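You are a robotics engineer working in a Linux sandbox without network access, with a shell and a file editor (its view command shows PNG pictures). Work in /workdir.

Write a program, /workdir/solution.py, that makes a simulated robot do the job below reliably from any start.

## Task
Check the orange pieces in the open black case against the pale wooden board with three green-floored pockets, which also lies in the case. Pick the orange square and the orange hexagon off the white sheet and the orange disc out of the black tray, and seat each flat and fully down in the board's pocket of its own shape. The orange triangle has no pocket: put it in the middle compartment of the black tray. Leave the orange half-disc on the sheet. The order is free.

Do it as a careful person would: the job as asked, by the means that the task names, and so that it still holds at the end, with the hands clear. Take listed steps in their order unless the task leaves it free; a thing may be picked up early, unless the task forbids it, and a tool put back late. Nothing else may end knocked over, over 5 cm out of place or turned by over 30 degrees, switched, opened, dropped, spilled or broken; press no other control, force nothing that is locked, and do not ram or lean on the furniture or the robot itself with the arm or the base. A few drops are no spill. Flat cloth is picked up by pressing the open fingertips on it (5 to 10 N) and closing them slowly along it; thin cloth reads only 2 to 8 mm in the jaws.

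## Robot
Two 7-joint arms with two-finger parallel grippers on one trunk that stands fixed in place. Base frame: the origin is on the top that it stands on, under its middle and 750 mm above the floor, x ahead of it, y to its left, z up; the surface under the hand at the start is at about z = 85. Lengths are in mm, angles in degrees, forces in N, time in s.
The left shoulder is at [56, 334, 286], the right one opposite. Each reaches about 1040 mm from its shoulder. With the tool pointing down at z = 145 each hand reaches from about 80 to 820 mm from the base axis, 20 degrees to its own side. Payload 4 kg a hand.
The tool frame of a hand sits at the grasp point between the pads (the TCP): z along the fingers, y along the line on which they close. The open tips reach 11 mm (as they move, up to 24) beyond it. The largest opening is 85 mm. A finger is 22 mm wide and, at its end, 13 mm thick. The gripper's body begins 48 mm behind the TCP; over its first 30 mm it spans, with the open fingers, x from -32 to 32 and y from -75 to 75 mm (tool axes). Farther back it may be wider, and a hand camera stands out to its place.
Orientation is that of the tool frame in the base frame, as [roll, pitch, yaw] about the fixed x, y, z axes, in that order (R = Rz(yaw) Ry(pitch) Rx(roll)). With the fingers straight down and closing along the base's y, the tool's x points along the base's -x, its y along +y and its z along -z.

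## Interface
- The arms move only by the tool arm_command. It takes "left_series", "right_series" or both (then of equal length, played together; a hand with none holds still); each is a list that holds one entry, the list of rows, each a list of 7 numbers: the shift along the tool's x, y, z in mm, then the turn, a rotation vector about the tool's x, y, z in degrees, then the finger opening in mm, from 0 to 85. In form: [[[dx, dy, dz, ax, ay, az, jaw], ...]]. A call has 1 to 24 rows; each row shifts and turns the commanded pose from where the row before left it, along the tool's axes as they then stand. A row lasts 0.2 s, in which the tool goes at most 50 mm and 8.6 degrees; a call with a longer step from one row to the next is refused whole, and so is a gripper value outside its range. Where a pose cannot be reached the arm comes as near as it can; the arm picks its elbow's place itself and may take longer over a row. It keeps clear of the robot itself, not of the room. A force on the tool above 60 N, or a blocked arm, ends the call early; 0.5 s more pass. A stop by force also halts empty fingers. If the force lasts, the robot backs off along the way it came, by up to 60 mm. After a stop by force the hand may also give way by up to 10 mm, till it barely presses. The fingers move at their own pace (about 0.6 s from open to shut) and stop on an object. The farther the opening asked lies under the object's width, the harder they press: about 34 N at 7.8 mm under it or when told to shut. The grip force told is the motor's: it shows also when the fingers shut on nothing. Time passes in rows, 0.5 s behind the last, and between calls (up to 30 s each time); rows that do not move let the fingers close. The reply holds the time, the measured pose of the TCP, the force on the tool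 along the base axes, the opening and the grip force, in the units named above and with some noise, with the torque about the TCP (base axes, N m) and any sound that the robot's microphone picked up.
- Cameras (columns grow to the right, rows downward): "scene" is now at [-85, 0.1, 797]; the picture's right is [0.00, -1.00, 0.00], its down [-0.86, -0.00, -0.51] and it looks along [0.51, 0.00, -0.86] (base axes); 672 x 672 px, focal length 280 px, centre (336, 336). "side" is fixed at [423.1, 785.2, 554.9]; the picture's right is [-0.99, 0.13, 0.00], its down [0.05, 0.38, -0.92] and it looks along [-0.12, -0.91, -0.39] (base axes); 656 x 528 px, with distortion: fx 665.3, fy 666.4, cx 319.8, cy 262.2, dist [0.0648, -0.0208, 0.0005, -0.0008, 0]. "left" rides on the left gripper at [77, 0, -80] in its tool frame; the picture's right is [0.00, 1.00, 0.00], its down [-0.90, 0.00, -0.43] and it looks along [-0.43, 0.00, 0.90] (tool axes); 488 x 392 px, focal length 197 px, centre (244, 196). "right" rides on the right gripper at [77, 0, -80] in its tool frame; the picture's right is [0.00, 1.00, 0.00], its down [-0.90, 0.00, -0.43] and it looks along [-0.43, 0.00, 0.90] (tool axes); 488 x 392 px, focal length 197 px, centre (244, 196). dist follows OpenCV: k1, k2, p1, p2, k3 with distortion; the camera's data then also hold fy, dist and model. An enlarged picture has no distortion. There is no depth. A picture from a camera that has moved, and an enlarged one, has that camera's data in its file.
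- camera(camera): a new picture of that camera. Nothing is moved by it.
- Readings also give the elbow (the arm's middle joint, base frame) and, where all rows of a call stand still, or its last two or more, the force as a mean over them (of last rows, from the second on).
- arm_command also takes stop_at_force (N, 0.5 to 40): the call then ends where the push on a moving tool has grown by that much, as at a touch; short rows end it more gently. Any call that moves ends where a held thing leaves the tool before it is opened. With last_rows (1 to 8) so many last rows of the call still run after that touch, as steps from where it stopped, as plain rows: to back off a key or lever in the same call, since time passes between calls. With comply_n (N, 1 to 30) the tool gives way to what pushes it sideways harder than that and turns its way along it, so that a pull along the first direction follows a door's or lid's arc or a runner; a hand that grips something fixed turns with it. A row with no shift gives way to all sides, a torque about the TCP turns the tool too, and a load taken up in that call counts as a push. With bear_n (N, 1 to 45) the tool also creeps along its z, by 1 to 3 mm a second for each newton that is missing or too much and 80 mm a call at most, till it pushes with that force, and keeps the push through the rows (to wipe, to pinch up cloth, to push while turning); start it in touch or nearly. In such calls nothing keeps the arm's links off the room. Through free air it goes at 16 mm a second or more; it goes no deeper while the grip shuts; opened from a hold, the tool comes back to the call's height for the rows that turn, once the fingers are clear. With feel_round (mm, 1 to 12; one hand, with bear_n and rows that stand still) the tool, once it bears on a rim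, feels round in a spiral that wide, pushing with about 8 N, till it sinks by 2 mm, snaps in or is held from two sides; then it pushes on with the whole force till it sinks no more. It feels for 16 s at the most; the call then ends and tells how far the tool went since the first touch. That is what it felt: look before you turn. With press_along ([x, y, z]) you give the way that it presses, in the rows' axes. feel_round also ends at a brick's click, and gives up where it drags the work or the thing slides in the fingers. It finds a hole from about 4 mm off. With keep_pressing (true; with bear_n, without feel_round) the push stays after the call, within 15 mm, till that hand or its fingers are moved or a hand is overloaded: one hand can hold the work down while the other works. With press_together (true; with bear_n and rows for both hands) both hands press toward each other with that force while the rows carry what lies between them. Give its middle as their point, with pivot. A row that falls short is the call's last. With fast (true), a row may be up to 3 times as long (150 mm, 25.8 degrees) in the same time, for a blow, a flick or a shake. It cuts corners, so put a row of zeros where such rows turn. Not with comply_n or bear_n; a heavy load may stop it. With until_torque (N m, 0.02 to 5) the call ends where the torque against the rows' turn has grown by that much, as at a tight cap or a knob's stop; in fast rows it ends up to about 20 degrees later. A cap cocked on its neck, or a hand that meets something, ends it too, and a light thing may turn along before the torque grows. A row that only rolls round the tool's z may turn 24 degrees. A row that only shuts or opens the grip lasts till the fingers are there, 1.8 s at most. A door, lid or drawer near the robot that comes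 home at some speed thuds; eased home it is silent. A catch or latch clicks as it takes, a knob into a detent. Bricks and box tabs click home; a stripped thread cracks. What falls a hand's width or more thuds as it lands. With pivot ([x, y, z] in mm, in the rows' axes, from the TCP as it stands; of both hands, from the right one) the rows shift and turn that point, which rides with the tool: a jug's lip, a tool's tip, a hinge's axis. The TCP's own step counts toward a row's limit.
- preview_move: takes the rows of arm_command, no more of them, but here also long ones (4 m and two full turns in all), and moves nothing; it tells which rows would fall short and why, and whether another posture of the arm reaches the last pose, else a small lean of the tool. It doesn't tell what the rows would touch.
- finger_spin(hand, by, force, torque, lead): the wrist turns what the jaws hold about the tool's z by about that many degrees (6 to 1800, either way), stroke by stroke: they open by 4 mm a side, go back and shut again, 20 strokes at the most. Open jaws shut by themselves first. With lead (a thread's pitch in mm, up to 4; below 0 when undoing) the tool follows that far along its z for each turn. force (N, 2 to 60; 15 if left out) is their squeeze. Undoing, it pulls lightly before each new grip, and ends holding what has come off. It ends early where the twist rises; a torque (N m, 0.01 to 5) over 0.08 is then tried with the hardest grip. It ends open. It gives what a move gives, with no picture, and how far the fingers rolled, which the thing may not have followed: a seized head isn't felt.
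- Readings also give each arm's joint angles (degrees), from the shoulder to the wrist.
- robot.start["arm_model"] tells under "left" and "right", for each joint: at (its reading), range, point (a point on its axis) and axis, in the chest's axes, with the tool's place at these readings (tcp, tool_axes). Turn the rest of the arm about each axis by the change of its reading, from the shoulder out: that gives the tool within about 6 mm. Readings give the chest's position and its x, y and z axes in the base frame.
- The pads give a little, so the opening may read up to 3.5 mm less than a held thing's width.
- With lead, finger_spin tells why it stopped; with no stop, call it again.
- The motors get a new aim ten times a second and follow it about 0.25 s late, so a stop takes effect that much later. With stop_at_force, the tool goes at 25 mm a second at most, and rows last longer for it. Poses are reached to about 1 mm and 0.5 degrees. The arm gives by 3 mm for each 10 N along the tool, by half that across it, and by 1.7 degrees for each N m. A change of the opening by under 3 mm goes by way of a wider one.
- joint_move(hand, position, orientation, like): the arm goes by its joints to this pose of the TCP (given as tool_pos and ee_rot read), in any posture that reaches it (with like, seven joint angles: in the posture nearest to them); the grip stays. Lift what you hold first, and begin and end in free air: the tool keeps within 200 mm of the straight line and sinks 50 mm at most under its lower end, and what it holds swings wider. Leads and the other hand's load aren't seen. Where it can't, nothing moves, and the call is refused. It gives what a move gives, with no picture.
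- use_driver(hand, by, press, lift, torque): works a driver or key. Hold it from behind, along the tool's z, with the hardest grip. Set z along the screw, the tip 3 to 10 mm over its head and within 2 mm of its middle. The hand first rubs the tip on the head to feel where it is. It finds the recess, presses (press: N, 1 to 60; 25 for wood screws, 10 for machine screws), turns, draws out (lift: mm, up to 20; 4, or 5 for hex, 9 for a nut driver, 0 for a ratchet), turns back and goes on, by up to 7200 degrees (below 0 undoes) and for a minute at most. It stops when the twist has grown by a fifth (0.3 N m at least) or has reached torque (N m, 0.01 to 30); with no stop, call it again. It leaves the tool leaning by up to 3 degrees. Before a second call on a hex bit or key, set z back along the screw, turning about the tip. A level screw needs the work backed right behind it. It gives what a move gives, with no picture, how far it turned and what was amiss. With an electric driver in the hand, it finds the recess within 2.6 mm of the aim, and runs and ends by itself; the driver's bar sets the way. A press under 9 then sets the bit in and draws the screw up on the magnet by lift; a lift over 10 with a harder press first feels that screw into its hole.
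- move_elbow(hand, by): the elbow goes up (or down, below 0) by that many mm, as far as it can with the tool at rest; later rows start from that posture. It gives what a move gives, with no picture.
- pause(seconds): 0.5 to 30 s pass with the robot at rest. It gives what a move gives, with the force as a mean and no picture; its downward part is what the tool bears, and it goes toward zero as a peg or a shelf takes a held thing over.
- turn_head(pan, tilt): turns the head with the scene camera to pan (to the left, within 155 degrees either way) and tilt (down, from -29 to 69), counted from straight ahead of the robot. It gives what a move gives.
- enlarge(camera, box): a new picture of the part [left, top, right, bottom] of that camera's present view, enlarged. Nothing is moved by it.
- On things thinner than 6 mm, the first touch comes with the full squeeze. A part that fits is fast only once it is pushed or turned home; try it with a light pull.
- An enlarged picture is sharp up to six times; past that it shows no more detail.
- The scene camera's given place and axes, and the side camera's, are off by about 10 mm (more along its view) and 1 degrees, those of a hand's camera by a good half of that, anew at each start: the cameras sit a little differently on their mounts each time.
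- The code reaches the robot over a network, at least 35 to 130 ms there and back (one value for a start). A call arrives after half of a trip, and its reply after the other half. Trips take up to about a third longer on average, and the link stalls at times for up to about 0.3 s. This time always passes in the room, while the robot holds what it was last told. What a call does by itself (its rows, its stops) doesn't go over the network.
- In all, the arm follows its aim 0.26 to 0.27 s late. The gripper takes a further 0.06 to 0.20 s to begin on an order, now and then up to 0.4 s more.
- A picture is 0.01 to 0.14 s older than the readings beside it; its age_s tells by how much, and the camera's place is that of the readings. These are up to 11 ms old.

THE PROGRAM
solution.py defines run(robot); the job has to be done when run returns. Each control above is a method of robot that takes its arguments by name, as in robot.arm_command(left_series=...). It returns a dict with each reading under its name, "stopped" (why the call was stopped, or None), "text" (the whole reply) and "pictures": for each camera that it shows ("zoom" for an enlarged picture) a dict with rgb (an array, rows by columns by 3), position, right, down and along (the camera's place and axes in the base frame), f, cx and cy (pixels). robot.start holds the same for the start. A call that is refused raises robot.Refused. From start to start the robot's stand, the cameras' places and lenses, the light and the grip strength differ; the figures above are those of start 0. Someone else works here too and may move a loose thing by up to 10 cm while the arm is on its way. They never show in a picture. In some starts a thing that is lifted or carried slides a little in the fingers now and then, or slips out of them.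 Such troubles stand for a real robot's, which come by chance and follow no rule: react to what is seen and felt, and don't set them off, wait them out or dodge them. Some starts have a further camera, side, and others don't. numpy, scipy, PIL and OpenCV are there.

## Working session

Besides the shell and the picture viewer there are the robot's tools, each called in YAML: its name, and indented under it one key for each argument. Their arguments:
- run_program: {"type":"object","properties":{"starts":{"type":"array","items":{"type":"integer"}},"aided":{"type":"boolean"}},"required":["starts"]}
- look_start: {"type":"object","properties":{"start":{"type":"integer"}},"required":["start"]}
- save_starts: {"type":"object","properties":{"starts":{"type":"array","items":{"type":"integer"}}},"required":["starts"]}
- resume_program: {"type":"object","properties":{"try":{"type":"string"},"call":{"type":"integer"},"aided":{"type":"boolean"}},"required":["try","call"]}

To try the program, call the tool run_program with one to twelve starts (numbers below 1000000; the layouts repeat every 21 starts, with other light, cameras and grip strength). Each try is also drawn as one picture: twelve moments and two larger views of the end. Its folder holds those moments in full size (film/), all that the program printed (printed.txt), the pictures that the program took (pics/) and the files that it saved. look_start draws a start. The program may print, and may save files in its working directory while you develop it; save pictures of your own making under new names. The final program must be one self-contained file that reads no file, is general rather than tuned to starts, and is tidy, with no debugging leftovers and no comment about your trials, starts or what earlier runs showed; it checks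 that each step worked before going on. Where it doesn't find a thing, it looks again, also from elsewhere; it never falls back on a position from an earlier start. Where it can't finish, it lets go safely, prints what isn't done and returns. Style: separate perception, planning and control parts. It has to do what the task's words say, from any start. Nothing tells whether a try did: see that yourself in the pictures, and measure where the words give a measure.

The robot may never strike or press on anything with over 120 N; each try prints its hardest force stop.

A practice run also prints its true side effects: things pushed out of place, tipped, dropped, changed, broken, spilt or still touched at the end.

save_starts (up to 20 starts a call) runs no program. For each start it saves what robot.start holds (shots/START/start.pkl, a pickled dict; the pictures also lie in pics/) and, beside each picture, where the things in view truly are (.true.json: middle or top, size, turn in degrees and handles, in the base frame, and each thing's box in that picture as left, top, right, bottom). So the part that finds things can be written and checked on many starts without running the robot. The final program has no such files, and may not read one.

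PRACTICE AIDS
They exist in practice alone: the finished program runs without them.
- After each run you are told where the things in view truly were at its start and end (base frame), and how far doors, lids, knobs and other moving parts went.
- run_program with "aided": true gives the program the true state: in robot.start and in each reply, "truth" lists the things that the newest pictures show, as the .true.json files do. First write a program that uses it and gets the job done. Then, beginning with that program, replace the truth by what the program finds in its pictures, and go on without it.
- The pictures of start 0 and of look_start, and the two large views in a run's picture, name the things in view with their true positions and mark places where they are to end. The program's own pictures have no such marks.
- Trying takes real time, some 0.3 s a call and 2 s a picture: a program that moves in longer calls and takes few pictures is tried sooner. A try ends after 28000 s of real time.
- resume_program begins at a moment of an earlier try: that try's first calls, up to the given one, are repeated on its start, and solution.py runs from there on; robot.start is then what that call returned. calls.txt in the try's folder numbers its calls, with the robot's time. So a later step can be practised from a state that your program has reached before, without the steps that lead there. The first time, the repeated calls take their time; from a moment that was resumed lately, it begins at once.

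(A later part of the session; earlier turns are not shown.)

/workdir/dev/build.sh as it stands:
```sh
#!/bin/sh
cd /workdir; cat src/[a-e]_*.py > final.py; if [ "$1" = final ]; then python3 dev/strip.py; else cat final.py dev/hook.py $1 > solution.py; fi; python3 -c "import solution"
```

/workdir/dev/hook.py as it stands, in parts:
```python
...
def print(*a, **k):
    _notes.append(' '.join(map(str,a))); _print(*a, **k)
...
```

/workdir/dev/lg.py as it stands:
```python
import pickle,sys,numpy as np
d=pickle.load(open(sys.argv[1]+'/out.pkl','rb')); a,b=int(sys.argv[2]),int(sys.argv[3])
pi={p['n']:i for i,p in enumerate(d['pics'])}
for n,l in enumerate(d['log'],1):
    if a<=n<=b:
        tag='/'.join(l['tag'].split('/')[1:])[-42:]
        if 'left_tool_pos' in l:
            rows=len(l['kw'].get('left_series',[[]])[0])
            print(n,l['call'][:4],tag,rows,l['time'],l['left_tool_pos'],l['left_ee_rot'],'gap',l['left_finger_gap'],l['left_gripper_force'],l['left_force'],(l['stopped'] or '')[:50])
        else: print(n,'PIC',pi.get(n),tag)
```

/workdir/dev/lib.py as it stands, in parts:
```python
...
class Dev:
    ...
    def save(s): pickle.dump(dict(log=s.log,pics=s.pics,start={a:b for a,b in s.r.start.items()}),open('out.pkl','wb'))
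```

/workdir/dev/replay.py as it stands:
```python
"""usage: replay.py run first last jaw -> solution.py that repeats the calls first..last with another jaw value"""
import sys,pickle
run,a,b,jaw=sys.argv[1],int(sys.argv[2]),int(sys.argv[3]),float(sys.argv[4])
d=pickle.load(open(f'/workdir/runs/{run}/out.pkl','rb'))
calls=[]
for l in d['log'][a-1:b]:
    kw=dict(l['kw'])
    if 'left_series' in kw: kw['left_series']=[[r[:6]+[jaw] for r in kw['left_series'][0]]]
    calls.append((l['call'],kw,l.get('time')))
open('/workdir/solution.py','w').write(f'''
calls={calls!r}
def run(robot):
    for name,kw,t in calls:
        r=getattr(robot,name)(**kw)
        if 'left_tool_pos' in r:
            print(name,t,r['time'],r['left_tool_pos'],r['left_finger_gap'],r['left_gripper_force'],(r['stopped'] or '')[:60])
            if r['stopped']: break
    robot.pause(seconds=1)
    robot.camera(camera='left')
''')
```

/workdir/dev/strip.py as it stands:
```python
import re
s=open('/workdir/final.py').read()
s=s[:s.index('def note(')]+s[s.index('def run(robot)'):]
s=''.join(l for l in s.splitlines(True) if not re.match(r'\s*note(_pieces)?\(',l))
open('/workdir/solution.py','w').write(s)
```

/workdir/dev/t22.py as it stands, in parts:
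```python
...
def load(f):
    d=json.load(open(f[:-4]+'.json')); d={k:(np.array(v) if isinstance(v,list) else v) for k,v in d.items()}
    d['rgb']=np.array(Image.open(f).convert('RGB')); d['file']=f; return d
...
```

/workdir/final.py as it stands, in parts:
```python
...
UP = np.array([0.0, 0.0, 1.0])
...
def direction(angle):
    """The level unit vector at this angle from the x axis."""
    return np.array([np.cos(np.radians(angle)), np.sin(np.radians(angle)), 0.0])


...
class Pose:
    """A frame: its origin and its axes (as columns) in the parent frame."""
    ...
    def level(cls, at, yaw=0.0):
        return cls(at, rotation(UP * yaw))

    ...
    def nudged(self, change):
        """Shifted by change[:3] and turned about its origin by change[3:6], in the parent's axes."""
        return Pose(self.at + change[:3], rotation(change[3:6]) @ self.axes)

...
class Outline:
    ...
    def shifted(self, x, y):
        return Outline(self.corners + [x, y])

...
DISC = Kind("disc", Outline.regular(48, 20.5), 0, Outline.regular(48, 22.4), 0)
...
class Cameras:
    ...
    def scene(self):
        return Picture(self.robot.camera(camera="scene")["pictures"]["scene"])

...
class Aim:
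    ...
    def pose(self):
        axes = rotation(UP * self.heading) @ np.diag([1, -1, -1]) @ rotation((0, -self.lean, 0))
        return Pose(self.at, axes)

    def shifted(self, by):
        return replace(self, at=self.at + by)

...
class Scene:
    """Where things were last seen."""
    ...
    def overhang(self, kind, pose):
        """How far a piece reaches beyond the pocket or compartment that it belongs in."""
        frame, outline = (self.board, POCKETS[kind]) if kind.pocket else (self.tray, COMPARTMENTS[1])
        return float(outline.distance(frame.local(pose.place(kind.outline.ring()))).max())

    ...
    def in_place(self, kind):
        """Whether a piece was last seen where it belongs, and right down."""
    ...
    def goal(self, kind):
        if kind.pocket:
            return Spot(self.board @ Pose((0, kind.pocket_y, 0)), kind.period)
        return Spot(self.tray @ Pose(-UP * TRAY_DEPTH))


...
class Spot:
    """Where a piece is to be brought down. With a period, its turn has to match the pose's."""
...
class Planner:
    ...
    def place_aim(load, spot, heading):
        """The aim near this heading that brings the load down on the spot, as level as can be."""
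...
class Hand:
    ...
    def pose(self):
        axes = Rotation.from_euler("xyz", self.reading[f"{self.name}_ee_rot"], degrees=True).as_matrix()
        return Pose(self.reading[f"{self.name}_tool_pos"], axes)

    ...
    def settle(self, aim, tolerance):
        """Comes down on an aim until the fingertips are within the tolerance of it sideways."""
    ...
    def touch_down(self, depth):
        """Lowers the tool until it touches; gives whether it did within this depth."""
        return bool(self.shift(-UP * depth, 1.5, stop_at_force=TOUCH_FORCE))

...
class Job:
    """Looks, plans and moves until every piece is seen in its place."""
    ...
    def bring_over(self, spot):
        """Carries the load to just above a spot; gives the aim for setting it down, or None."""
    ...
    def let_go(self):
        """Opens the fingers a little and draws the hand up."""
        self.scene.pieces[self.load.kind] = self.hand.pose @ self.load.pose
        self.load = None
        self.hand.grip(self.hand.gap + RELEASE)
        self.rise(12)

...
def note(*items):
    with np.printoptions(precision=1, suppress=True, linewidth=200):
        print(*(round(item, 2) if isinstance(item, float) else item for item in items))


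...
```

run_program:
  starts: [44,53,59,67,71,75]

```text
start 44: the program ran to its end; ended at 184 s after 122 calls; force stops 0; side effects: none; picture: runs/026_start44/film.png
truly, at the start (base frame, mm): triangle piece middle [460.0, 55.0, 91.0], turned -90.0 degrees; sorting tray middle compartment top [568.0, 2.0, 88.0], turned -90.0 degrees; square piece middle [381.0, 25.0, 91.0], turned -123.0 degrees; shape board square pocket top [229.0, 90.0, 91.0], turned -90.0 degrees; disc piece middle [571.0, 69.0, 92.0], turned -90.0 degrees; shape board disc pocket top [229.0, 20.0, 91.0], turned -90.0 degrees; hexagon piece middle [349.0, -60.0, 91.0], turned -90.0 degrees; shape board hexagon pocket top [229.0, -50.0, 91.0], turned -90.0 degrees; dimmer knob middle [439.0, -177.0, 377.0], turned to 180.0 degrees (shut 0.0, open 270.0); light dimmer middle [422.0, -173.0, 377.0], turned to 0.0 degrees (shut 0.0, open 50.0); focus ring middle [400.0, 0.0, 526.0], turned to 0.0 degrees (shut -60.0, open 60.0); black thumb screw middle [378.0, -149.0, 104.0], turned to -0.0 degrees (shut 0.0, open 180.0); barrel plug middle [374.0, 272.0, 91.0], turned -93.0 degrees; black supply lead middle [390.0, 326.0, 111.0]; red supply lead middle [385.0, 327.0, 109.0]; ribbon cable middle [421.0, 336.0, 119.0], turned to 0.0 degrees (shut -70.0, open 70.0)
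truly, at the end (base frame, mm): triangle piece middle [567.0, -4.0, 92.0], turned -89.0 degrees; sorting tray middle compartment top [568.0, 2.0, 88.0], turned -90.0 degrees; square piece middle [230.0, 90.0, 94.0], turned -180.0 degrees; shape board square pocket top [229.0, 90.0, 91.0], turned -90.0 degrees; disc piece middle [571.0, 69.0, 92.0], turned -90.0 degrees; shape board disc pocket top [229.0, 20.0, 91.0], turned -90.0 degrees; hexagon piece middle [230.0, -50.0, 94.0], turned -90.0 degrees; shape board hexagon pocket top [229.0, -50.0, 91.0], turned -90.0 degrees; black sorting tray middle [568.0, 2.0, 101.0], turned -90.0 degrees; semicircle piece middle [437.0, -24.0, 91.0], turned 37.0 degrees; white sheet middle [399.0, 0.0, 87.0], turned -90.0 degrees; dimmer knob middle [439.0, -177.0, 377.0], turned to 180.0 degrees (shut 0.0, open 270.0); case monitor middle [708.0, 76.0, 318.0], turned to -0.0 degrees (shut 0.0, open 24.0); light dimmer middle [422.0, -173.0, 377.0], turned to 0.0 degrees (shut 0.0, open 50.0); black thumb screw middle [378.0, -149.0, 104.0], turned to -0.0 degrees (shut 0.0, open 180.0); ribbon cable middle [428.0, 280.0, 92.0], turned to 0.0 degrees (shut -70.0, open 70.0)
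truly, parts that move: dimmer knob turns from 0 (shut) to 270 (open) degrees: 180 at the start, 180 to 180 on the way, 180 at the end; light dimmer turns from 0 (shut) to 50 (open) degrees: 0 at the start, 0 to 0 on the way, 0 at the end; focus ring turns from -60 (shut) to 60 (open) degrees: 0 at the start, 0 to 0 on the way, 0 at the end; black thumb screw turns from 0 (shut) to 180 (open) degrees: -0 at the start, -0 to -0 on the way, -0 at the end; ribbon cable turns from -70 (shut) to 70 (open) degrees: 0 at the start, 0 to 0 on the way, 0 at the end; ribbon cable turns from -70 (shut) to 70 (open) degrees: 0 at the start, 0 to 0 on the way, 0 at the end; ribbon cable turns from -70 (shut) to 70 (open) degrees: 0 at the start, 0 to 0 on the way, 0 at the end; ribbon cable turns from -70 (shut) to 70 (open) degrees: -0 at the start, -0 to -0 on the way, -0 at the end
TRI placed
cpu 18 time 183.9 calls 122 pics 31

start 53: the program ran to its end; ended at 248 s after 150 calls; force stops 0; side effects: none; picture: runs/026_start53/film.png
truly, at the start (base frame, mm): triangle piece middle [460.0, 55.0, 91.0], turned -90.0 degrees; sorting tray middle compartment top [568.0, 2.0, 88.0], turned -90.0 degrees; square piece middle [381.0, 25.0, 91.0], turned -123.0 degrees; shape board square pocket top [229.0, 90.0, 91.0], turned -90.0 degrees; disc piece middle [571.0, 69.0, 92.0], turned -90.0 degrees; shape board disc pocket top [229.0, 20.0, 91.0], turned -90.0 degrees; hexagon piece middle [349.0, -60.0, 91.0], turned -90.0 degrees; shape board hexagon pocket top [229.0, -50.0, 91.0], turned -90.0 degrees; light dimmer middle [422.0, -173.0, 377.0], turned to 0.0 degrees (shut 0.0, open 50.0); focus ring middle [400.0, 0.0, 526.0], turned to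 0.0 degrees (shut -60.0, open 60.0); black thumb screw middle [378.0, -149.0, 104.0], turned to -0.0 degrees (shut 0.0, open 180.0); ribbon cable middle [421.0, 336.0, 119.0], turned to 0.0 degrees (shut -70.0, open 70.0); ribbon cable middle [428.0, 280.0, 92.0], turned to 0.0 degrees (shut -70.0, open 70.0); black supply lead middle [390.0, 326.0, 111.0]; barrel plug middle [374.0, 272.0, 91.0], turned -93.0 degrees; ribbon cable middle [436.0, 326.0, 107.0], turned to -0.0 degrees (shut -70.0, open 70.0)
truly, at the end (base frame, mm): triangle piece middle [569.0, -3.0, 92.0], turned -59.0 degrees; sorting tray middle compartment top [568.0, 2.0, 88.0], turned -90.0 degrees; square piece middle [228.0, 90.0, 94.0], turned 180.0 degrees; shape board square pocket top [229.0, 90.0, 91.0], turned -90.0 degrees; disc piece middle [571.0, 69.0, 92.0], turned -90.0 degrees; shape board disc pocket top [229.0, 20.0, 91.0], turned -90.0 degrees; hexagon piece middle [228.0, -50.0, 94.0], turned -30.0 degrees; shape board hexagon pocket top [229.0, -50.0, 91.0], turned -90.0 degrees; black sorting tray middle [568.0, 2.0, 101.0], turned -90.0 degrees; semicircle piece middle [437.0, -24.0, 91.0], turned 37.0 degrees; white sheet middle [400.0, 0.0, 87.0], turned -90.0 degrees; light dimmer middle [422.0, -173.0, 377.0], turned to 0.0 degrees (shut 0.0, open 50.0); case monitor middle [708.0, 76.0, 318.0], turned to -0.0 degrees (shut 0.0, open 24.0); black thumb screw middle [378.0, -149.0, 104.0], turned to -0.0 degrees (shut 0.0, open 180.0); ribbon cable middle [428.0, 280.0, 92.0], turned to 0.0 degrees (shut -70.0, open 70.0); barrel plug middle [374.0, 272.0, 91.0], turned -93.0 degrees
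truly, parts that move: light dimmer turns from 0 (shut) to 50 (open) degrees: 0 at the start, 0 to 0 on the way, 0 at the end; focus ring turns from -60 (shut) to 60 (open) degrees: 0 at the start, 0 to 0 on the way, 0 at the end; black thumb screw turns from 0 (shut) to 180 (open) degrees: -0 at the start, -0 to -0 on the way, -0 at the end; ribbon cable turns from -70 (shut) to 70 (open) degrees: 0 at the start, 0 to 0 on the way, 0 at the end; ribbon cable turns from -70 (shut) to 70 (open) degrees: 0 at the start, 0 to 0 on the way, 0 at the end; ribbon cable turns from -70 (shut) to 70 (open) degrees: -0 at the start, -0 to -0 on the way, -0 at the end; carrying handle turns from 0 (shut) to 90 (open) degrees: -0 at the start, -0 to -0 on the way, -0 at the end; left latch lever turns from 0 (shut) to 110 (open) degrees: -0 at the start, -0 to -0 on the way, -0 at the end
Looking again: the hexagon is not where it was expected.
TRI placed
cpu 29 time 248.0 calls 150 pics 39

start 59: the program ran to its end; ended at 176 s after 122 calls; force stops 0; side effects: orange triangle tipped; picture: runs/026_start59/film.png
truly, at the start (base frame, mm): triangle piece middle [460.0, 55.0, 91.0], turned -90.0 degrees; sorting tray middle compartment top [568.0, 2.0, 88.0], turned -90.0 degrees; square piece middle [381.0, 25.0, 91.0], turned -123.0 degrees; shape board square pocket top [229.0, 90.0, 91.0], turned -90.0 degrees; disc piece middle [571.0, 69.0, 92.0], turned -90.0 degrees; shape board disc pocket top [229.0, 20.0, 91.0], turned -90.0 degrees; hexagon piece middle [349.0, -60.0, 91.0], turned -90.0 degrees; shape board hexagon pocket top [229.0, -50.0, 91.0], turned -90.0 degrees; dimmer knob middle [439.0, -177.0, 377.0], turned to 180.0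 degrees (shut 0.0, open 270.0); light dimmer middle [422.0, -173.0, 377.0], turned to 0.0 degrees (shut 0.0, open 50.0); ribbon cable middle [421.0, 336.0, 119.0], turned to 0.0 degrees (shut -70.0, open 70.0); focus ring middle [400.0, 0.0, 526.0], turned to 0.0 degrees (shut -60.0, open 60.0); black supply lead middle [390.0, 326.0, 111.0]; red supply lead middle [385.0, 327.0, 109.0]; case monitor middle [708.0, 76.0, 318.0], turned to -0.0 degrees (shut 0.0, open 24.0); ribbon cable middle [428.0, 280.0, 92.0], turned to 0.0 degrees (shut -70.0, open 70.0)
truly, at the end (base frame, mm): triangle piece middle [473.0, -6.0, 91.0], turned -126.0 degrees; sorting tray middle compartment top [568.0, 2.0, 88.0], turned -90.0 degrees; square piece middle [228.0, 92.0, 94.0], turned -180.0 degrees; shape board square pocket top [229.0, 90.0, 91.0], turned -90.0 degrees; disc piece middle [571.0, 69.0, 92.0], turned -90.0 degrees; shape board disc pocket top [229.0, 20.0, 91.0], turned -90.0 degrees; hexagon piece middle [227.0, -51.0, 94.0], turned -91.0 degrees; shape board hexagon pocket top [229.0, -50.0, 91.0], turned -90.0 degrees; black sorting tray middle [568.0, 2.0, 101.0], turned -90.0 degrees; semicircle piece middle [438.0, -24.0, 91.0], turned 37.0 degrees; white sheet middle [400.0, -1.0, 87.0], turned -90.0 degrees; dimmer knob middle [439.0, -177.0, 377.0], turned to 180.0 degrees (shut 0.0, open 270.0); black thumb screw middle [378.0, -149.0, 104.0], turned to -0.0 degrees (shut 0.0, open 180.0); light dimmer middle [422.0, -173.0, 377.0], turned to 0.0 degrees (shut 0.0, open 50.0); case monitor middle [708.0, 76.0, 318.0], turned to -0.0 degrees (shut 0.0, open 24.0); ribbon cable middle [428.0, 280.0, 92.0], turned to 0.0 degrees (shut -70.0, open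 70.0)
truly, parts that move: dimmer knob turns from 0 (shut) to 270 (open) degrees: 180 at the start, 180 to 180 on the way, 180 at the end; light dimmer turns from 0 (shut) to 50 (open) degrees: 0 at the start, 0 to 0 on the way, 0 at the end; ribbon cable turns from -70 (shut) to 70 (open) degrees: 0 at the start, 0 to 0 on the way, 0 at the end; focus ring turns from -60 (shut) to 60 (open) degrees: 0 at the start, 0 to 0 on the way, 0 at the end; case monitor turns from 0 (shut) to 24 (open) degrees: -0 at the start, -0 to -0 on the way, -0 at the end; ribbon cable turns from -70 (shut) to 70 (open) degrees: 0 at the start, 0 to 0 on the way, 0 at the end; ribbon cable turns from -70 (shut) to 70 (open) degrees: -0 at the start, -0 to -0 on the way, -0 at the end; carrying handle turns from 0 (shut) to 90 (open) degrees: -0 at the start, -0 to -0 on the way, -0 at the end
TRI stopped in row 9 (l hand [-40.  14.  11.] 106/26     gap 32.0 31.65 29.65 6.6 [-0.1, -0.3, 0.7] [-0.7 
cpu 20 time 176.4 calls 122 pics 28

start 67: the program ran to its end; ended at 184 s after 118 calls; force stops 0; side effects: none; picture: runs/026_start67/film.png
truly, at the start (base frame, mm): triangle piece middle [460.0, 105.0, 91.0], turned -90.0 degrees; sorting tray middle compartment top [568.0, 52.0, 88.0], turned -90.0 degrees; square piece middle [381.0, 75.0, 91.0], turned -123.0 degrees; shape board square pocket top [229.0, 140.0, 91.0], turned -90.0 degrees; disc piece middle [571.0, 119.0, 92.0], turned -90.0 degrees; shape board disc pocket top [229.0, 70.0, 91.0], turned -90.0 degrees; hexagon piece middle [349.0, -10.0, 91.0], turned -90.0 degrees; shape board hexagon pocket top [229.0, 0.0, 91.0], turned -90.0 degrees; dimmer knob middle [439.0, -127.0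, 377.0], turned to 180.0 degrees (shut 0.0, open 270.0); light dimmer middle [422.0, -123.0, 377.0], turned to 0.0 degrees (shut 0.0, open 50.0); focus ring middle [400.0, 50.0, 526.0], turned to 0.0 degrees (shut -60.0, open 60.0); black thumb screw middle [378.0, -99.0, 104.0], turned to -0.0 degrees (shut 0.0, open 180.0); barrel plug middle [374.0, 322.0, 91.0], turned -93.0 degrees; ribbon cable middle [421.0, 386.0, 119.0], turned to 0.0 degrees (shut -70.0, open 70.0); ribbon cable middle [428.0, 330.0, 92.0], turned to 0.0 degrees (shut -70.0, open 70.0); black supply lead middle [390.0, 376.0, 111.0]
truly, at the end (base frame, mm): triangle piece middle [568.0, 46.0, 92.0], turned -89.0 degrees; sorting tray middle compartment top [568.0, 52.0, 88.0], turned -90.0 degrees; square piece middle [230.0, 140.0, 94.0], turned 180.0 degrees; shape board square pocket top [229.0, 140.0, 91.0], turned -90.0 degrees; disc piece middle [571.0, 119.0, 92.0], turned -90.0 degrees; shape board disc pocket top [229.0, 70.0, 91.0], turned -90.0 degrees; hexagon piece middle [229.0, 1.0, 94.0], turned -90.0 degrees; shape board hexagon pocket top [229.0, 0.0, 91.0], turned -90.0 degrees; black sorting tray middle [568.0, 52.0, 101.0], turned -90.0 degrees; semicircle piece middle [437.0, 26.0, 91.0], turned 37.0 degrees; white sheet middle [399.0, 50.0, 87.0], turned -90.0 degrees; dimmer knob middle [439.0, -127.0, 377.0], turned to 180.0 degrees (shut 0.0, open 270.0); case monitor middle [708.0, 126.0, 318.0], turned to -0.0 degrees (shut 0.0, open 24.0); light dimmer middle [422.0, -123.0, 377.0], turned to 0.0 degrees (shut 0.0, open 50.0); black thumb screw middle [378.0, -99.0, 104.0], turned to -0.0 degrees (shut 0.0, open 180.0); ribbon cable middle [428.0, 330.0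, 92.0], turned to 0.0 degrees (shut -70.0, open 70.0)
truly, parts that move: dimmer knob turns from 0 (shut) to 270 (open) degrees: 180 at the start, 180 to 180 on the way, 180 at the end; light dimmer turns from 0 (shut) to 50 (open) degrees: 0 at the start, 0 to 0 on the way, 0 at the end; focus ring turns from -60 (shut) to 60 (open) degrees: 0 at the start, 0 to 0 on the way, 0 at the end; black thumb screw turns from 0 (shut) to 180 (open) degrees: -0 at the start, -0 to -0 on the way, -0 at the end; ribbon cable turns from -70 (shut) to 70 (open) degrees: 0 at the start, 0 to 0 on the way, 0 at the end; ribbon cable turns from -70 (shut) to 70 (open) degrees: 0 at the start, 0 to 0 on the way, 0 at the end; ribbon cable turns from -70 (shut) to 70 (open) degrees: -0 at the start, -0 to -0 on the way, -0 at the end; ribbon cable turns from -70 (shut) to 70 (open) degrees: 0 at the start, 0 to 0 on the way, 0 at the end
TRI placed
cpu 18 time 184.0 calls 118 pics 31

start 71: the program ran to its end; ended at 267 s after 165 calls; force stops 0; side effects: none; picture: runs/026_start71/film.png
truly, at the start (base frame, mm): triangle piece middle [460.0, 55.0, 91.0], turned -90.0 degrees; sorting tray middle compartment top [568.0, 2.0, 88.0], turned -90.0 degrees; square piece middle [381.0, 25.0, 91.0], turned -123.0 degrees; shape board square pocket top [229.0, 90.0, 91.0], turned -90.0 degrees; disc piece middle [571.0, 69.0, 92.0], turned -90.0 degrees; shape board disc pocket top [229.0, 20.0, 91.0], turned -90.0 degrees; hexagon piece middle [349.0, -60.0, 91.0], turned -90.0 degrees; shape board hexagon pocket top [229.0, -50.0, 91.0], turned -90.0 degrees; dimmer knob middle [439.0, -177.0, 377.0], turned to 180.0 degrees (shut 0.0, open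 270.0); light dimmer middle [422.0, -173.0, 377.0], turned to 0.0 degrees (shut 0.0, open 50.0); focus ring middle [400.0, 0.0, 526.0], turned to 0.0 degrees (shut -60.0, open 60.0); black thumb screw middle [378.0, -149.0, 104.0], turned to -0.0 degrees (shut 0.0, open 180.0); semicircle piece middle [437.0, -24.0, 91.0], turned 37.0 degrees; black sorting tray middle [568.0, 2.0, 101.0], turned -90.0 degrees; barrel plug middle [374.0, 272.0, 91.0], turned -93.0 degrees; black supply lead middle [390.0, 326.0, 111.0]
truly, at the end (base frame, mm): triangle piece middle [570.0, -3.0, 92.0], turned -89.0 degrees; sorting tray middle compartment top [568.0, 2.0, 88.0], turned -90.0 degrees; square piece middle [228.0, 89.0, 94.0], turned -180.0 degrees; shape board square pocket top [229.0, 90.0, 91.0], turned -90.0 degrees; disc piece middle [571.0, 69.0, 92.0], turned -90.0 degrees; shape board disc pocket top [229.0, 20.0, 91.0], turned -90.0 degrees; hexagon piece middle [228.0, -50.0, 94.0], turned -90.0 degrees; shape board hexagon pocket top [229.0, -50.0, 91.0], turned -90.0 degrees; black sorting tray middle [568.0, 2.0, 101.0], turned -90.0 degrees; semicircle piece middle [437.0, -24.0, 91.0], turned 37.0 degrees; white sheet middle [399.0, 0.0, 87.0], turned -90.0 degrees; case monitor middle [708.0, 76.0, 318.0], turned to -0.0 degrees (shut 0.0, open 24.0); dimmer knob middle [439.0, -177.0, 377.0], turned to 180.0 degrees (shut 0.0, open 270.0); light dimmer middle [422.0, -173.0, 377.0], turned to 0.0 degrees (shut 0.0, open 50.0); black thumb screw middle [378.0, -149.0, 104.0], turned to -0.0 degrees (shut 0.0, open 180.0); ribbon cable middle [428.0, 280.0, 92.0], turned to 0.0 degrees (shut -70.0, open 70.0)
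truly, parts that move: dimmer knob turns from 0 (shut) to 270 (open) degrees: 180 at the start, 180 to 180 on the way, 180 at the end; light dimmer turns from 0 (shut) to 50 (open) degrees: 0 at the start, 0 to 0 on the way, 0 at the end; focus ring turns from -60 (shut) to 60 (open) degrees: 0 at the start, 0 to 0 on the way, 0 at the end; black thumb screw turns from 0 (shut) to 180 (open) degrees: -0 at the start, -0 to -0 on the way, -0 at the end; ribbon cable turns from -70 (shut) to 70 (open) degrees: 0 at the start, 0 to 0 on the way, 0 at the end; ribbon cable turns from -70 (shut) to 70 (open) degrees: -0 at the start, -0 to -0 on the way, -0 at the end; ribbon cable turns from -70 (shut) to 70 (open) degrees: 0 at the start, 0 to 0 on the way, 0 at the end; ribbon cable turns from -70 (shut) to 70 (open) degrees: 0 at the start, 0 to 0 on the way, 0 at the end
Looking again: the left arm was stopped: stopped in row 15 (left hand): the held thing left the tool; the commanded pose is now the measured one.
TRI placed
cpu 30 time 266.8 calls 165 pics 40

start 75: the program ran to its end; ended at 165 s after 107 calls; force stops 0; side effects: none; picture: runs/026_start75/film.png
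truly, at the start (base frame, mm): triangle piece middle [510.0, 55.0, 91.0], turned -90.0 degrees; sorting tray middle compartment top [618.0, 2.0, 88.0], turned -90.0 degrees; square piece middle [431.0, 25.0, 91.0], turned -123.0 degrees; shape board square pocket top [279.0, 90.0, 91.0], turned -90.0 degrees; disc piece middle [621.0, 69.0, 92.0], turned -90.0 degrees; shape board disc pocket top [279.0, 20.0, 91.0], turned -90.0 degrees; hexagon piece middle [399.0, -60.0, 91.0], turned -90.0 degrees; shape board hexagon pocket top [279.0, -50.0, 91.0], turned -90.0 degrees; light dimmer middle [472.0, -173.0, 377.0], turned to 0.0 degrees (shut 0.0, open 50.0); focus ring middle [450.0, 0.0, 526.0], turned to 0.0 degrees (shut -60.0, open 60.0); barrel plug middle [424.0, 272.0, 91.0], turned -93.0 degrees; black supply lead middle [440.0, 326.0, 111.0]; red supply lead middle [435.0, 327.0, 109.0]; ribbon cable middle [471.0, 336.0, 119.0], turned to 0.0 degrees (shut -70.0, open 70.0); ribbon cable middle [478.0, 280.0, 92.0], turned to 0.0 degrees (shut -70.0, open 70.0); ribbon cable middle [486.0, 326.0, 107.0], turned to -0.0 degrees (shut -70.0, open 70.0)
truly, at the end (base frame, mm): triangle piece middle [529.0, 21.0, 91.0], turned -72.0 degrees; sorting tray middle compartment top [618.0, 2.0, 88.0], turned -90.0 degrees; square piece middle [279.0, 90.0, 94.0], turned 180.0 degrees; shape board square pocket top [279.0, 90.0, 91.0], turned -90.0 degrees; disc piece middle [621.0, 69.0, 92.0], turned -90.0 degrees; shape board disc pocket top [279.0, 20.0, 91.0], turned -90.0 degrees; hexagon piece middle [279.0, -51.0, 94.0], turned -91.0 degrees; shape board hexagon pocket top [279.0, -50.0, 91.0], turned -90.0 degrees; semicircle piece middle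 [489.0, -21.0, 91.0], turned 37.0 degrees; white sheet middle [451.0, 2.0, 87.0], turned -90.0 degrees; black sorting tray middle [618.0, 2.0, 101.0], turned -90.0 degrees; black thumb screw middle [428.0, -149.0, 104.0], turned to -0.0 degrees (shut 0.0, open 180.0); wooden shape board middle [279.0, 20.0, 90.0], turned -90.0 degrees; ribbon cable middle [478.0, 280.0, 92.0], turned to 0.0 degrees (shut -70.0, open 70.0); light dimmer middle [472.0, -173.0, 377.0], turned to 0.0 degrees (shut 0.0, open 50.0); barrel plug middle [424.0, 272.0, 91.0], turned -93.0 degrees
truly, parts that move: light dimmer turns from 0 (shut) to 50 (open) degrees: 0 at the start, 0 to 0 on the way, 0 at the end; focus ring turns from -60 (shut) to 60 (open) degrees: 0 at the start, 0 to 0 on the way, 0 at the end; ribbon cable turns from -70 (shut) to 70 (open) degrees: 0 at the start, 0 to 0 on the way, 0 at the end; ribbon cable turns from -70 (shut) to 70 (open) degrees: 0 at the start, 0 to 0 on the way, 0 at the end; ribbon cable turns from -70 (shut) to 70 (open) degrees: -0 at the start, -0 to -0 on the way, -0 at the end; ribbon cable turns from -70 (shut) to 70 (open) degrees: 0 at the start, 0 to 0 on the way, 0 at the end; carrying handle turns from 0 (shut) to 90 (open) degrees: -0 at the start, -0 to -0 on the way, -0 at the end; right latch lever turns from 0 (shut) to 110 (open) degrees: -0 at the start, -0 to -0 on the way, -0 at the end
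TRI stopped in row 5 (l hand [-93.  30. -13.]  97/26     gap 31.8 31.65 29.65 8.2 [-0.3, 0.1, 0.8] [-1.2  
cpu 19 time 165.2 calls 107 pics 28
```

```bash
cd /workdir && python dev/lg.py runs/026_start59 104 122 | cut -c1-230; python dev/lg.py runs/026_start75 96 107 | cut -c1-230
```

```text
104 arm_ work_a_round/move/pick/travel/follow 15 157.2 [454.4, 66.1, 125.0] [179.7, -10.0, -119.8] gap 41.8 0.0 [-0.3, -0.7, -0.6] 
105 move ound/move/pick/swing_elbow_out/raise_elbow 0 158.3 [454.6, 66.3, 125.2] [179.7, -10.0, -119.8] gap 41.8 0.0 [-0.3, 0.2, -0.9] 
106 PIC 26 work_a_round/move/pick/look_at
107 arm_ work_a_round/move/pick/settle/follow 5 160.0 [456.3, 63.4, 116.9] [-180.0, -10.1, -119.9] gap 41.8 0.1 [0.9, 0.4, -1.1] 
108 arm_ work_a_round/move/pick/settle/shift 1 160.8 [456.4, 63.4, 117.1] [-179.9, -10.1, -119.9] gap 41.8 0.1 [0.1, 0.3, -0.8] 
109 arm_ work_a_round/move/pick/settle/shift 1 161.5 [457.2, 64.7, 115.8] [-179.9, -10.1, -119.9] gap 41.8 0.0 [0.1, -0.1, -0.4] 
110 arm_ work_a_round/move/pick/settle/shift 1 162.3 [455.7, 63.4, 116.8] [-179.9, -10.1, -119.9] gap 41.8 0.1 [0.7, 0.2, -0.3] 
111 arm_ work_a_round/move/pick/settle/shift 1 163.0 [456.6, 65.2, 116.9] [-179.9, -10.0, -119.9] gap 41.8 0.0 [-0.3, 0.5, -0.2] 
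112 arm_ work_a_round/move/pick/settle/shift 1 163.8 [455.2, 64.9, 116.4] [-179.9, -10.1, -119.9] gap 41.8 0.1 [0.1, -0.9, -0.4] 
113 arm_ work_a_round/move/pick/settle/shift 1 164.5 [455.4, 63.7, 116.5] [-179.9, -10.1, -119.9] gap 41.8 0.0 [-0.5, -0.3, -0.8] 
114 arm_ work_a_round/move/pick/settle/shift 1 165.3 [456.2, 65.0, 116.5] [-179.9, -10.1, -119.9] gap 41.8 0.1 [-0.2, -0.2, -0.4] 
115 arm_ work_a_round/move/pick/touch_down/shift 6 167.2 [456.4, 64.4, 111.8] [-180.0, -10.1, -119.9] gap 41.8 0.0 [-0.7, 0.2, 0.1] stopped in row 6 (left hand): the force on the too
116 arm_ work_a_round/move/pick/shift 1 167.9 [456.5, 63.6, 112.4] [-180.0, -10.1, -119.9] gap 41.8 0.2 [-0.8, 0.0, 0.1] 
117 arm_ work_a_round/move/pick/squeeze/grip 1 168.9 [456.6, 63.7, 112.6] [-179.9, -10.0, -119.9] gap 32.0 6.6 [-0.1, -0.3, 0.7] 
118 arm_ work_a_round/move/pick/rise/follow 5 170.5 [455.4, 63.9, 124.9] [-179.9, -10.0, -119.9] gap 32.0 7.0 [0.8, -0.6, 0.3] 
119 PIC 27 ork_a_round/move/pick/look_at_load/look_at
120 arm_ ve/put/bring_over/try_travel/travel/follow 5 172.3 [478.5, 35.2, 121.0] [179.9, -15.1, -119.3] gap 32.0 7.2 [-0.4, -0.1, -0.8] 
121 arm_ _a_round/move/put/bring_over/travel/follow 15 174.9 [529.5, 18.9, 148.5] [179.9, -11.8, -119.6] gap 29.5 0.1 [-1.6, 0.0, 0.4] stopped in row 9 (left hand): the held thing left 
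122 paus work_a_round 0 176.4 [529.3, 19.0, 148.4] [179.9, -11.8, -119.5] gap 29.5 0.0 [0.5, -0.5, 0.0] 
96 move ound/move/pick/swing_elbow_out/raise_elbow 0 152.7 [505.7, 63.5, 127.6] [179.7, -10.0, -119.8] gap 41.8 0.1 [0.1, 0.2, 0.7] 
97 PIC 26 work_a_round/move/pick/look_at
98 arm_ work_a_round/move/pick/settle/follow 5 154.4 [507.7, 66.0, 114.6] [-179.7, -10.0, -120.2] gap 41.8 0.1 [0.0, -0.7, -0.3] 
99 arm_ work_a_round/move/pick/settle/shift 1 155.1 [506.5, 67.2, 117.0] [-179.7, -10.0, -120.2] gap 41.8 0.0 [-0.6, -0.2, -0.2] 
100 arm_ work_a_round/move/pick/settle/shift 1 155.9 [506.6, 65.7, 118.3] [-179.7, -10.0, -120.2] gap 41.8 0.1 [0.6, -0.1, 0.4] 
101 arm_ work_a_round/move/pick/touch_down/shift 6 158.0 [508.1, 65.7, 112.0] [-179.8, -10.0, -120.2] gap 41.8 0.2 [0.1, -0.3, 0.3] stopped in row 6 (left hand): the force on the too
102 arm_ work_a_round/move/pick/shift 1 158.8 [508.1, 65.6, 113.9] [-179.7, -10.0, -120.2] gap 41.8 0.0 [0.1, 0.3, 0.2] 
103 arm_ work_a_round/move/pick/squeeze/grip 1 159.9 [508.1, 65.6, 114.0] [-179.7, -10.0, -120.2] gap 31.8 8.2 [-0.3, 0.1, 0.8] 
104 arm_ work_a_round/move/pick/rise/follow 5 161.5 [507.7, 66.0, 122.8] [-179.7, -10.0, -120.2] gap 31.8 8.5 [0.2, -0.6, -0.4] 
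105 PIC 27 ork_a_round/move/pick/look_at_load/look_at
106 arm_ ve/put/bring_over/try_travel/travel/follow 5 163.7 [526.4, 35.0, 123.8] [179.8, -14.6, -119.7] gap 28.6 0.0 [0.2, -0.3, -0.6] stopped in row 5 (left hand): the held thing left 
107 paus work_a_round 0 165.2 [526.5, 35.0, 123.8] [179.8, -14.6, -119.6] gap 29.3 0.1 [0.3, 0.0, 0.6] 
```

```bash
cd /workdir && python dev/replay.py 026_start59 117 121 30.9 && tail -9 solution.py | cut -c1-200
```

```text
calls=[('arm_command', {'left_series': [[[0.0, 0.0, 0.0, 0.0, 0.0, 0.0, 30.9]]]}, 168.9), ('arm_command', {'left_series': [[[0.34729635533386727, -0.003437625812580336, -1.9696125061292094, -0.0969846
def run(robot):
    for name,kw,t in calls:
        r=getattr(robot,name)(**kw)
        if 'left_tool_pos' in r:
            print(name,t,r['time'],r['left_tool_pos'],r['left_finger_gap'],r['left_gripper_force'],(r['stopped'] or '')[:60])
            if r['stopped']: break
    robot.pause(seconds=1)
    robot.camera(camera='left')
```

resume_program:
  try: "026_start59"
  call: 116

```text
start 59: the program ran to its end; ended at 176 s after 7 calls; force stops 0; side effects: none; picture: runs/027_start59/film.png
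truly, at the start (base frame, mm): triangle piece middle [460.0, 55.0, 91.0], turned -90.0 degrees; sorting tray middle compartment top [568.0, 2.0, 88.0], turned -90.0 degrees; square piece middle [381.0, 25.0, 91.0], turned -123.0 degrees; shape board square pocket top [229.0, 90.0, 91.0], turned -90.0 degrees; disc piece middle [571.0, 69.0, 92.0], turned -90.0 degrees; shape board disc pocket top [229.0, 20.0, 91.0], turned -90.0 degrees; hexagon piece middle [349.0, -60.0, 91.0], turned -90.0 degrees; shape board hexagon pocket top [229.0, -50.0, 91.0], turned -90.0 degrees; dimmer knob middle [439.0, -177.0, 377.0], turned to 180.0 degrees (shut 0.0, open 270.0); light dimmer middle [422.0, -173.0, 377.0], turned to 0.0 degrees (shut 0.0, open 50.0); ribbon cable middle [421.0, 336.0, 119.0], turned to 0.0 degrees (shut -70.0, open 70.0); focus ring middle [400.0, 0.0, 526.0], turned to 0.0 degrees (shut -60.0, open 60.0); black supply lead middle [390.0, 326.0, 111.0]; red supply lead middle [385.0, 327.0, 109.0]; case monitor middle [708.0, 76.0, 318.0], turned to -0.0 degrees (shut 0.0, open 24.0); ribbon cable middle [428.0, 280.0, 92.0], turned to 0.0 degrees (shut -70.0, open 70.0)
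truly, at the end (base frame, mm): triangle piece middle [462.0, 52.0, 91.0], turned -90.0 degrees; sorting tray middle compartment top [568.0, 2.0, 88.0], turned -90.0 degrees; square piece middle [228.0, 91.0, 94.0], turned 180.0 degrees; shape board square pocket top [229.0, 90.0, 91.0], turned -90.0 degrees; disc piece middle [571.0, 69.0, 92.0], turned -90.0 degrees; shape board disc pocket top [228.0, 20.0, 91.0], turned -90.0 degrees; hexagon piece middle [300.0, -56.0, 91.0], turned -89.0 degrees; shape board hexagon pocket top [228.0, -50.0, 91.0], turned -90.0 degrees; black sorting tray middle [568.0, 2.0, 101.0], turned -90.0 degrees; semicircle piece middle [438.0, -25.0, 91.0], turned 37.0 degrees; white sheet middle [401.0, -1.0, 87.0], turned -90.0 degrees; dimmer knob middle [439.0, -177.0, 377.0], turned to 180.0 degrees (shut 0.0, open 270.0); light dimmer middle [422.0, -173.0, 377.0], turned to 0.0 degrees (shut 0.0, open 50.0); case monitor middle [708.0, 76.0, 318.0], turned to -0.0 degrees (shut 0.0, open 24.0); black thumb screw middle [378.0, -149.0, 104.0], turned to -0.0 degrees (shut 0.0, open 180.0); ribbon cable middle [428.0, 280.0, 92.0], turned to 0.0 degrees (shut -70.0, open 70.0)
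truly, parts that move: dimmer knob turns from 0 (shut) to 270 (open) degrees: 180 at the start, 180 to 180 on the way, 180 at the end; light dimmer turns from 0 (shut) to 50 (open) degrees: 0 at the start, 0 to 0 on the way, 0 at the end; ribbon cable turns from -70 (shut) to 70 (open) degrees: 0 at the start, 0 to 0 on the way, 0 at the end; focus ring turns from -60 (shut) to 60 (open) degrees: 0 at the start, 0 to 0 on the way, 0 at the end; case monitor turns from 0 (shut) to 24 (open) degrees: -0 at the start, -0 to -0 on the way, -0 at the end; ribbon cable turns from -70 (shut) to 70 (open) degrees: 0 at the start, 0 to 0 on the way, 0 at the end; ribbon cable turns from -70 (shut) to 70 (open) degrees: -0 at the start, -0 to -0 on the way, -0 at the end; carrying handle turns from 0 (shut) to 90 (open) degrees: -0 at the start, -0 to -0 on the way, -0 at the end
arm_command 168.9 168.0 [468.0, 63.0, 115.9] 31.3 0.2 
arm_command 170.5 169.6 [468.0, 62.6, 126.7] 30.7 0.1 
arm_command 172.3 171.2 [489.9, 33.7, 124.2] 30.7 0.1 
arm_command 174.9 174.8 [574.8, 3.5, 122.9] 30.7 0.0
```

```bash
cd /workdir && sh dev/build.sh && python dev/slips.py 017 018 019 023 026 2>&1 | cut -c1-170
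```

```text
017_start32 disc 270.38 0 F 0.1 from [170, 68, 59] stop [170, 68, 59] row 1 of 21 landed [170, 67, 5, '3.44', '0.0']
017_start35 square 237.0 -20 F 35.5 from [-17, 26, 38] stop [-170, 91, 39] row 21 of 21 landed [-170, 96, 8, '0.04', '0.0']
017_start39 square 237.05 -20 F 37.2 from [-18, 27, 35] stop [-169, 90, 42] row 15 of 15 landed [-134, 74, 12, '13.63', '0.0']
017_start39 triangle 180.19 -10 F 36.7 from [91, 49, 38] stop [92, 50, 58] row 4 of 18 landed [85, 38, 5, '79.32', '0.0']
017_start40 square 237.03 -20 F 22.8 from [-19, 27, 37] stop [-94, 58, 36] row 12 of 21 landed [-41, 34, 5, '49.04', '1.95']
017_start41 triangle 240.14 -10 F 39.9 from [57, 65, 26] stop [57, 65, 38] row 5 of 5 landed [51, 62, 3, '113.35', '0.21']
018_start44 disc 270.54 0 F 20.2 from [169, 69, 58] stop [124, 122, 65] row 11 of 21 landed [137, 134, 2, '-4.97', '0.0']
018_start53 square 237.01 -20 F 20.3 from [-18, 26, 38] stop [-165, 88, 37] row 18 of 21 landed [-114, 67, 8, '18.5', '7.48']
018_start53 triangle 239.72 -10 F 20.9 from [62, 62, 38] stop [102, 40, 62] row 8 of 14 landed [55, 27, 5, '71.65', '0.0']
019_start44 triangle 240.02 -10 F 20.1 from [57, 64, 35] stop [160, 8, 60] row 11 of 15 landed [183, -3, 5, '65.96', '0.0']
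019_start44 disc 270.42 0 F 20.5 from [-49, 46, 42] stop [-112, 32, 46] row 6 of 9 landed [-98, 30, 5, '-4.36', '0.0']
019_start56 hexagon 330.1 -20 F 35.2 from [-52, -60, 26] stop [-52, -62, 37] row 5 of 5 landed [-50, -62, 5, '0.44', '0.0']
019_start58 hexagon 330.05 -20 F 41.9 from [-50, -59, 38] stop [-172, -48, 40] row 8 of 8 landed [-165, -40, 11, '-0.75', '0.63']
019_start59 square 237.06 -20 F 37.1 from [-19, 26, 38] stop [-170, 89, 38] row 15 of 15 landed [-155, 82, 11, '6.14', '0.26']
019_start59 triangle 240.12 -10 F 37.1 from [99, 121, 62] stop [123, 76, 58] row 8 of 17 landed [60, 58, 5, '61.38', '0.0']
019_start59 disc 270.47 0 F 36.8 from [-48, 44, 41] stop [-149, 26, 46] row 8 of 9 landed [-66, 35, 5, '5.53', '0.01']
023_start61 square 237.08 -20 F 6.7 from [-19, 26, 39] stop [-153, 81, 40] row 14 of 15 landed [-110, 65, 8, '20.6', '6.71']
023_start61 square 200.83 -25 F 6.1 from [-105, 65, 39] stop [-170, 90, 40] row 8 of 8 landed [-172, 89, 8, '1.1', '0.0']
023_start67 hexagon 329.99 -20 F 5.1 from [-52, -60, 38] stop [-173, -49, 42] row 8 of 8 landed [-148, -52, 12, '1.32', '0.0']
023_start67 triangle 240.07 -10 F 4.9 from [78, 35, 36] stop [157, 6, 62] row 10 of 13 landed [162, -3, 5, '116.48', '0.0']
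023_start67 disc 270.41 0 F 4.5 from [169, 69, 61] stop [78, 68, 55] row 12 of 13 landed [78, 63, 5, '-1.21', '0.0']
023_start69 disc 270.45 0 F 4.2 from [-49, 44, 42] stop [-161, 22, 47] row 9 of 9 landed [-79, 30, 5, '4.36', '0.0']
023_start69 disc 209.78 10 F 5.8 from [-80, 28, 37] stop [-174, 19, 40] row 7 of 7 landed [-139, 23, 11, '-1.87', '0.0']
023_start70 square 237.05 -20 F 6.5 from [-18, 26, 34] stop [-169, 91, 39] row 15 of 15 landed [-131, 73, 10, '13.16', '0.46']
023_start71 triangle 239.95 -10 F 6.6 from [78, 35, 34] stop [119, 20, 60] row 8 of 13 landed [98, 4, 9, '-5.31', '87.46']
023_start71 disc 270.04 0 F 6.9 from [-49, 46, 41] stop [-121, 29, 44] row 6 of 9 landed [-105, 26, 4, '8.5', '0.0']
026_start71 square 237.01 -20 F 10.4 from [-16, 26, 37] stop [-170, 90, 39] row 15 of 15 landed [-156, 85, 12, '9.3', '1.06']
```

```bash
cd /workdir && python - <<'E'
import pickle,re,numpy as np
from PIL import Image, ImageDraw
im=Image.new('RGB',(488*3,392*2))
for c,d in enumerate(('018_start53','019_start59','023_start71')):
    D=pickle.load(open(f'runs/{d}/out.pkl','rb')); L=open(f'runs/{d}/notes.txt').read().splitlines()
    ks=[int(L[i+1].split()[0].split('/')[1]) for i,x in enumerate(L) if 'GRASP triangle' in x and 'look' in L[i+1]]
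    print(d,ks)
    for r,k in enumerate((ks[0],ks[-1])):
        p=Image.fromarray(D['pics'][k]['rgb']); w,h=p.size
        p=p.crop((w*.2,h*.2,w*.8,h*.8)).resize((488,392),Image.LANCZOS); ImageDraw.Draw(p).text((4,4),d+(' before',' after')[r],fill=(255,0,0))
        im.paste(p,(c*488,r*392))
im.save('m1.png')
E
```

```text
018_start53 [36, 45]
019_start59 [32, 38]
023_start71 [33, 60]
```

View /workdir/m1.png

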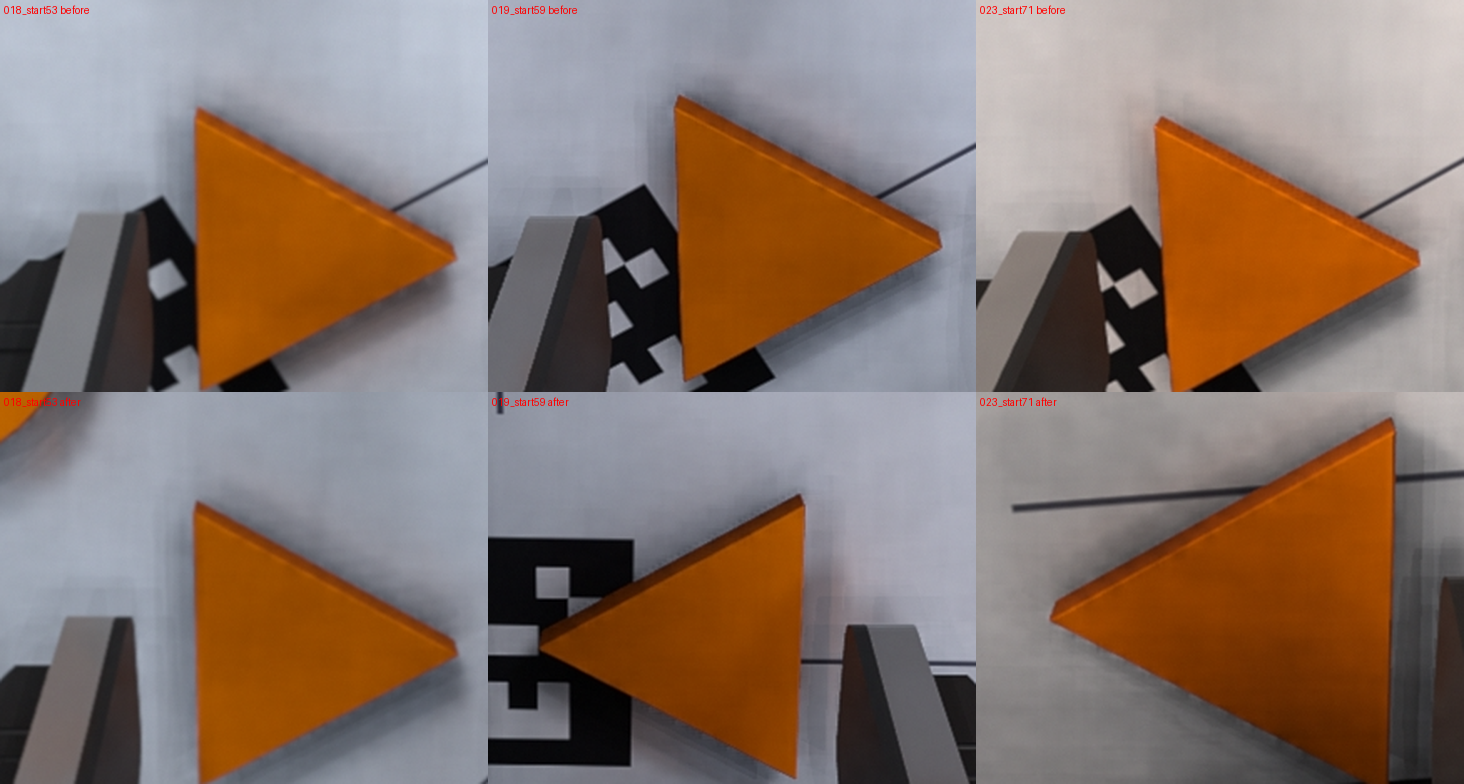

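```bash
cd /workdir && cat > dev/x2.py <<'E'

# ---- practice only: the first release of each pocket piece is just onto the rim, and goes unchecked
_put = Job.put; _done = set(); _rng = np.random.default_rng()
def _p(self):
    kind = self.load.kind
    if not kind.pocket or kind in _done: return _put(self)
    _done.add(kind); hand, scene = self.hand, self.scene
    spot = scene.goal(kind); a = _rng.uniform(0, 360) if kind is DISC else scene.board.yaw + _rng.integers(0, 6) * kind.period
    spot = Spot(spot.pose.nudged(np.r_[direction(a) * 2.2, 0, 0, 0]), spot.period)
    planned = self.bring_over(spot)
    aim = self.planner.place_aim(self.load, spot, planned.heading)
    hand.settle(aim.shifted(UP * 3), 0.4); hand.touch_down(12); self.let_go()
    scene.pieces[kind] = Pose.level([*scene.goal(kind).pose.at[:2], scene.board.at[2] + 1.3], scene.board.yaw)
Job.put = _p
_doubt = Scene.in_doubt
def _d(self, kind):
    r = _doubt(self, kind)
    if kind.pocket: note('DOUBT', kind.name, r, self.overhang(kind, self.pieces[kind]), self.pieces[kind].tilt, self.in_place(kind))
    return r
Scene.in_doubt = _d
E
sh dev/build.sh dev/x2.py
```

```text
(no output)
```

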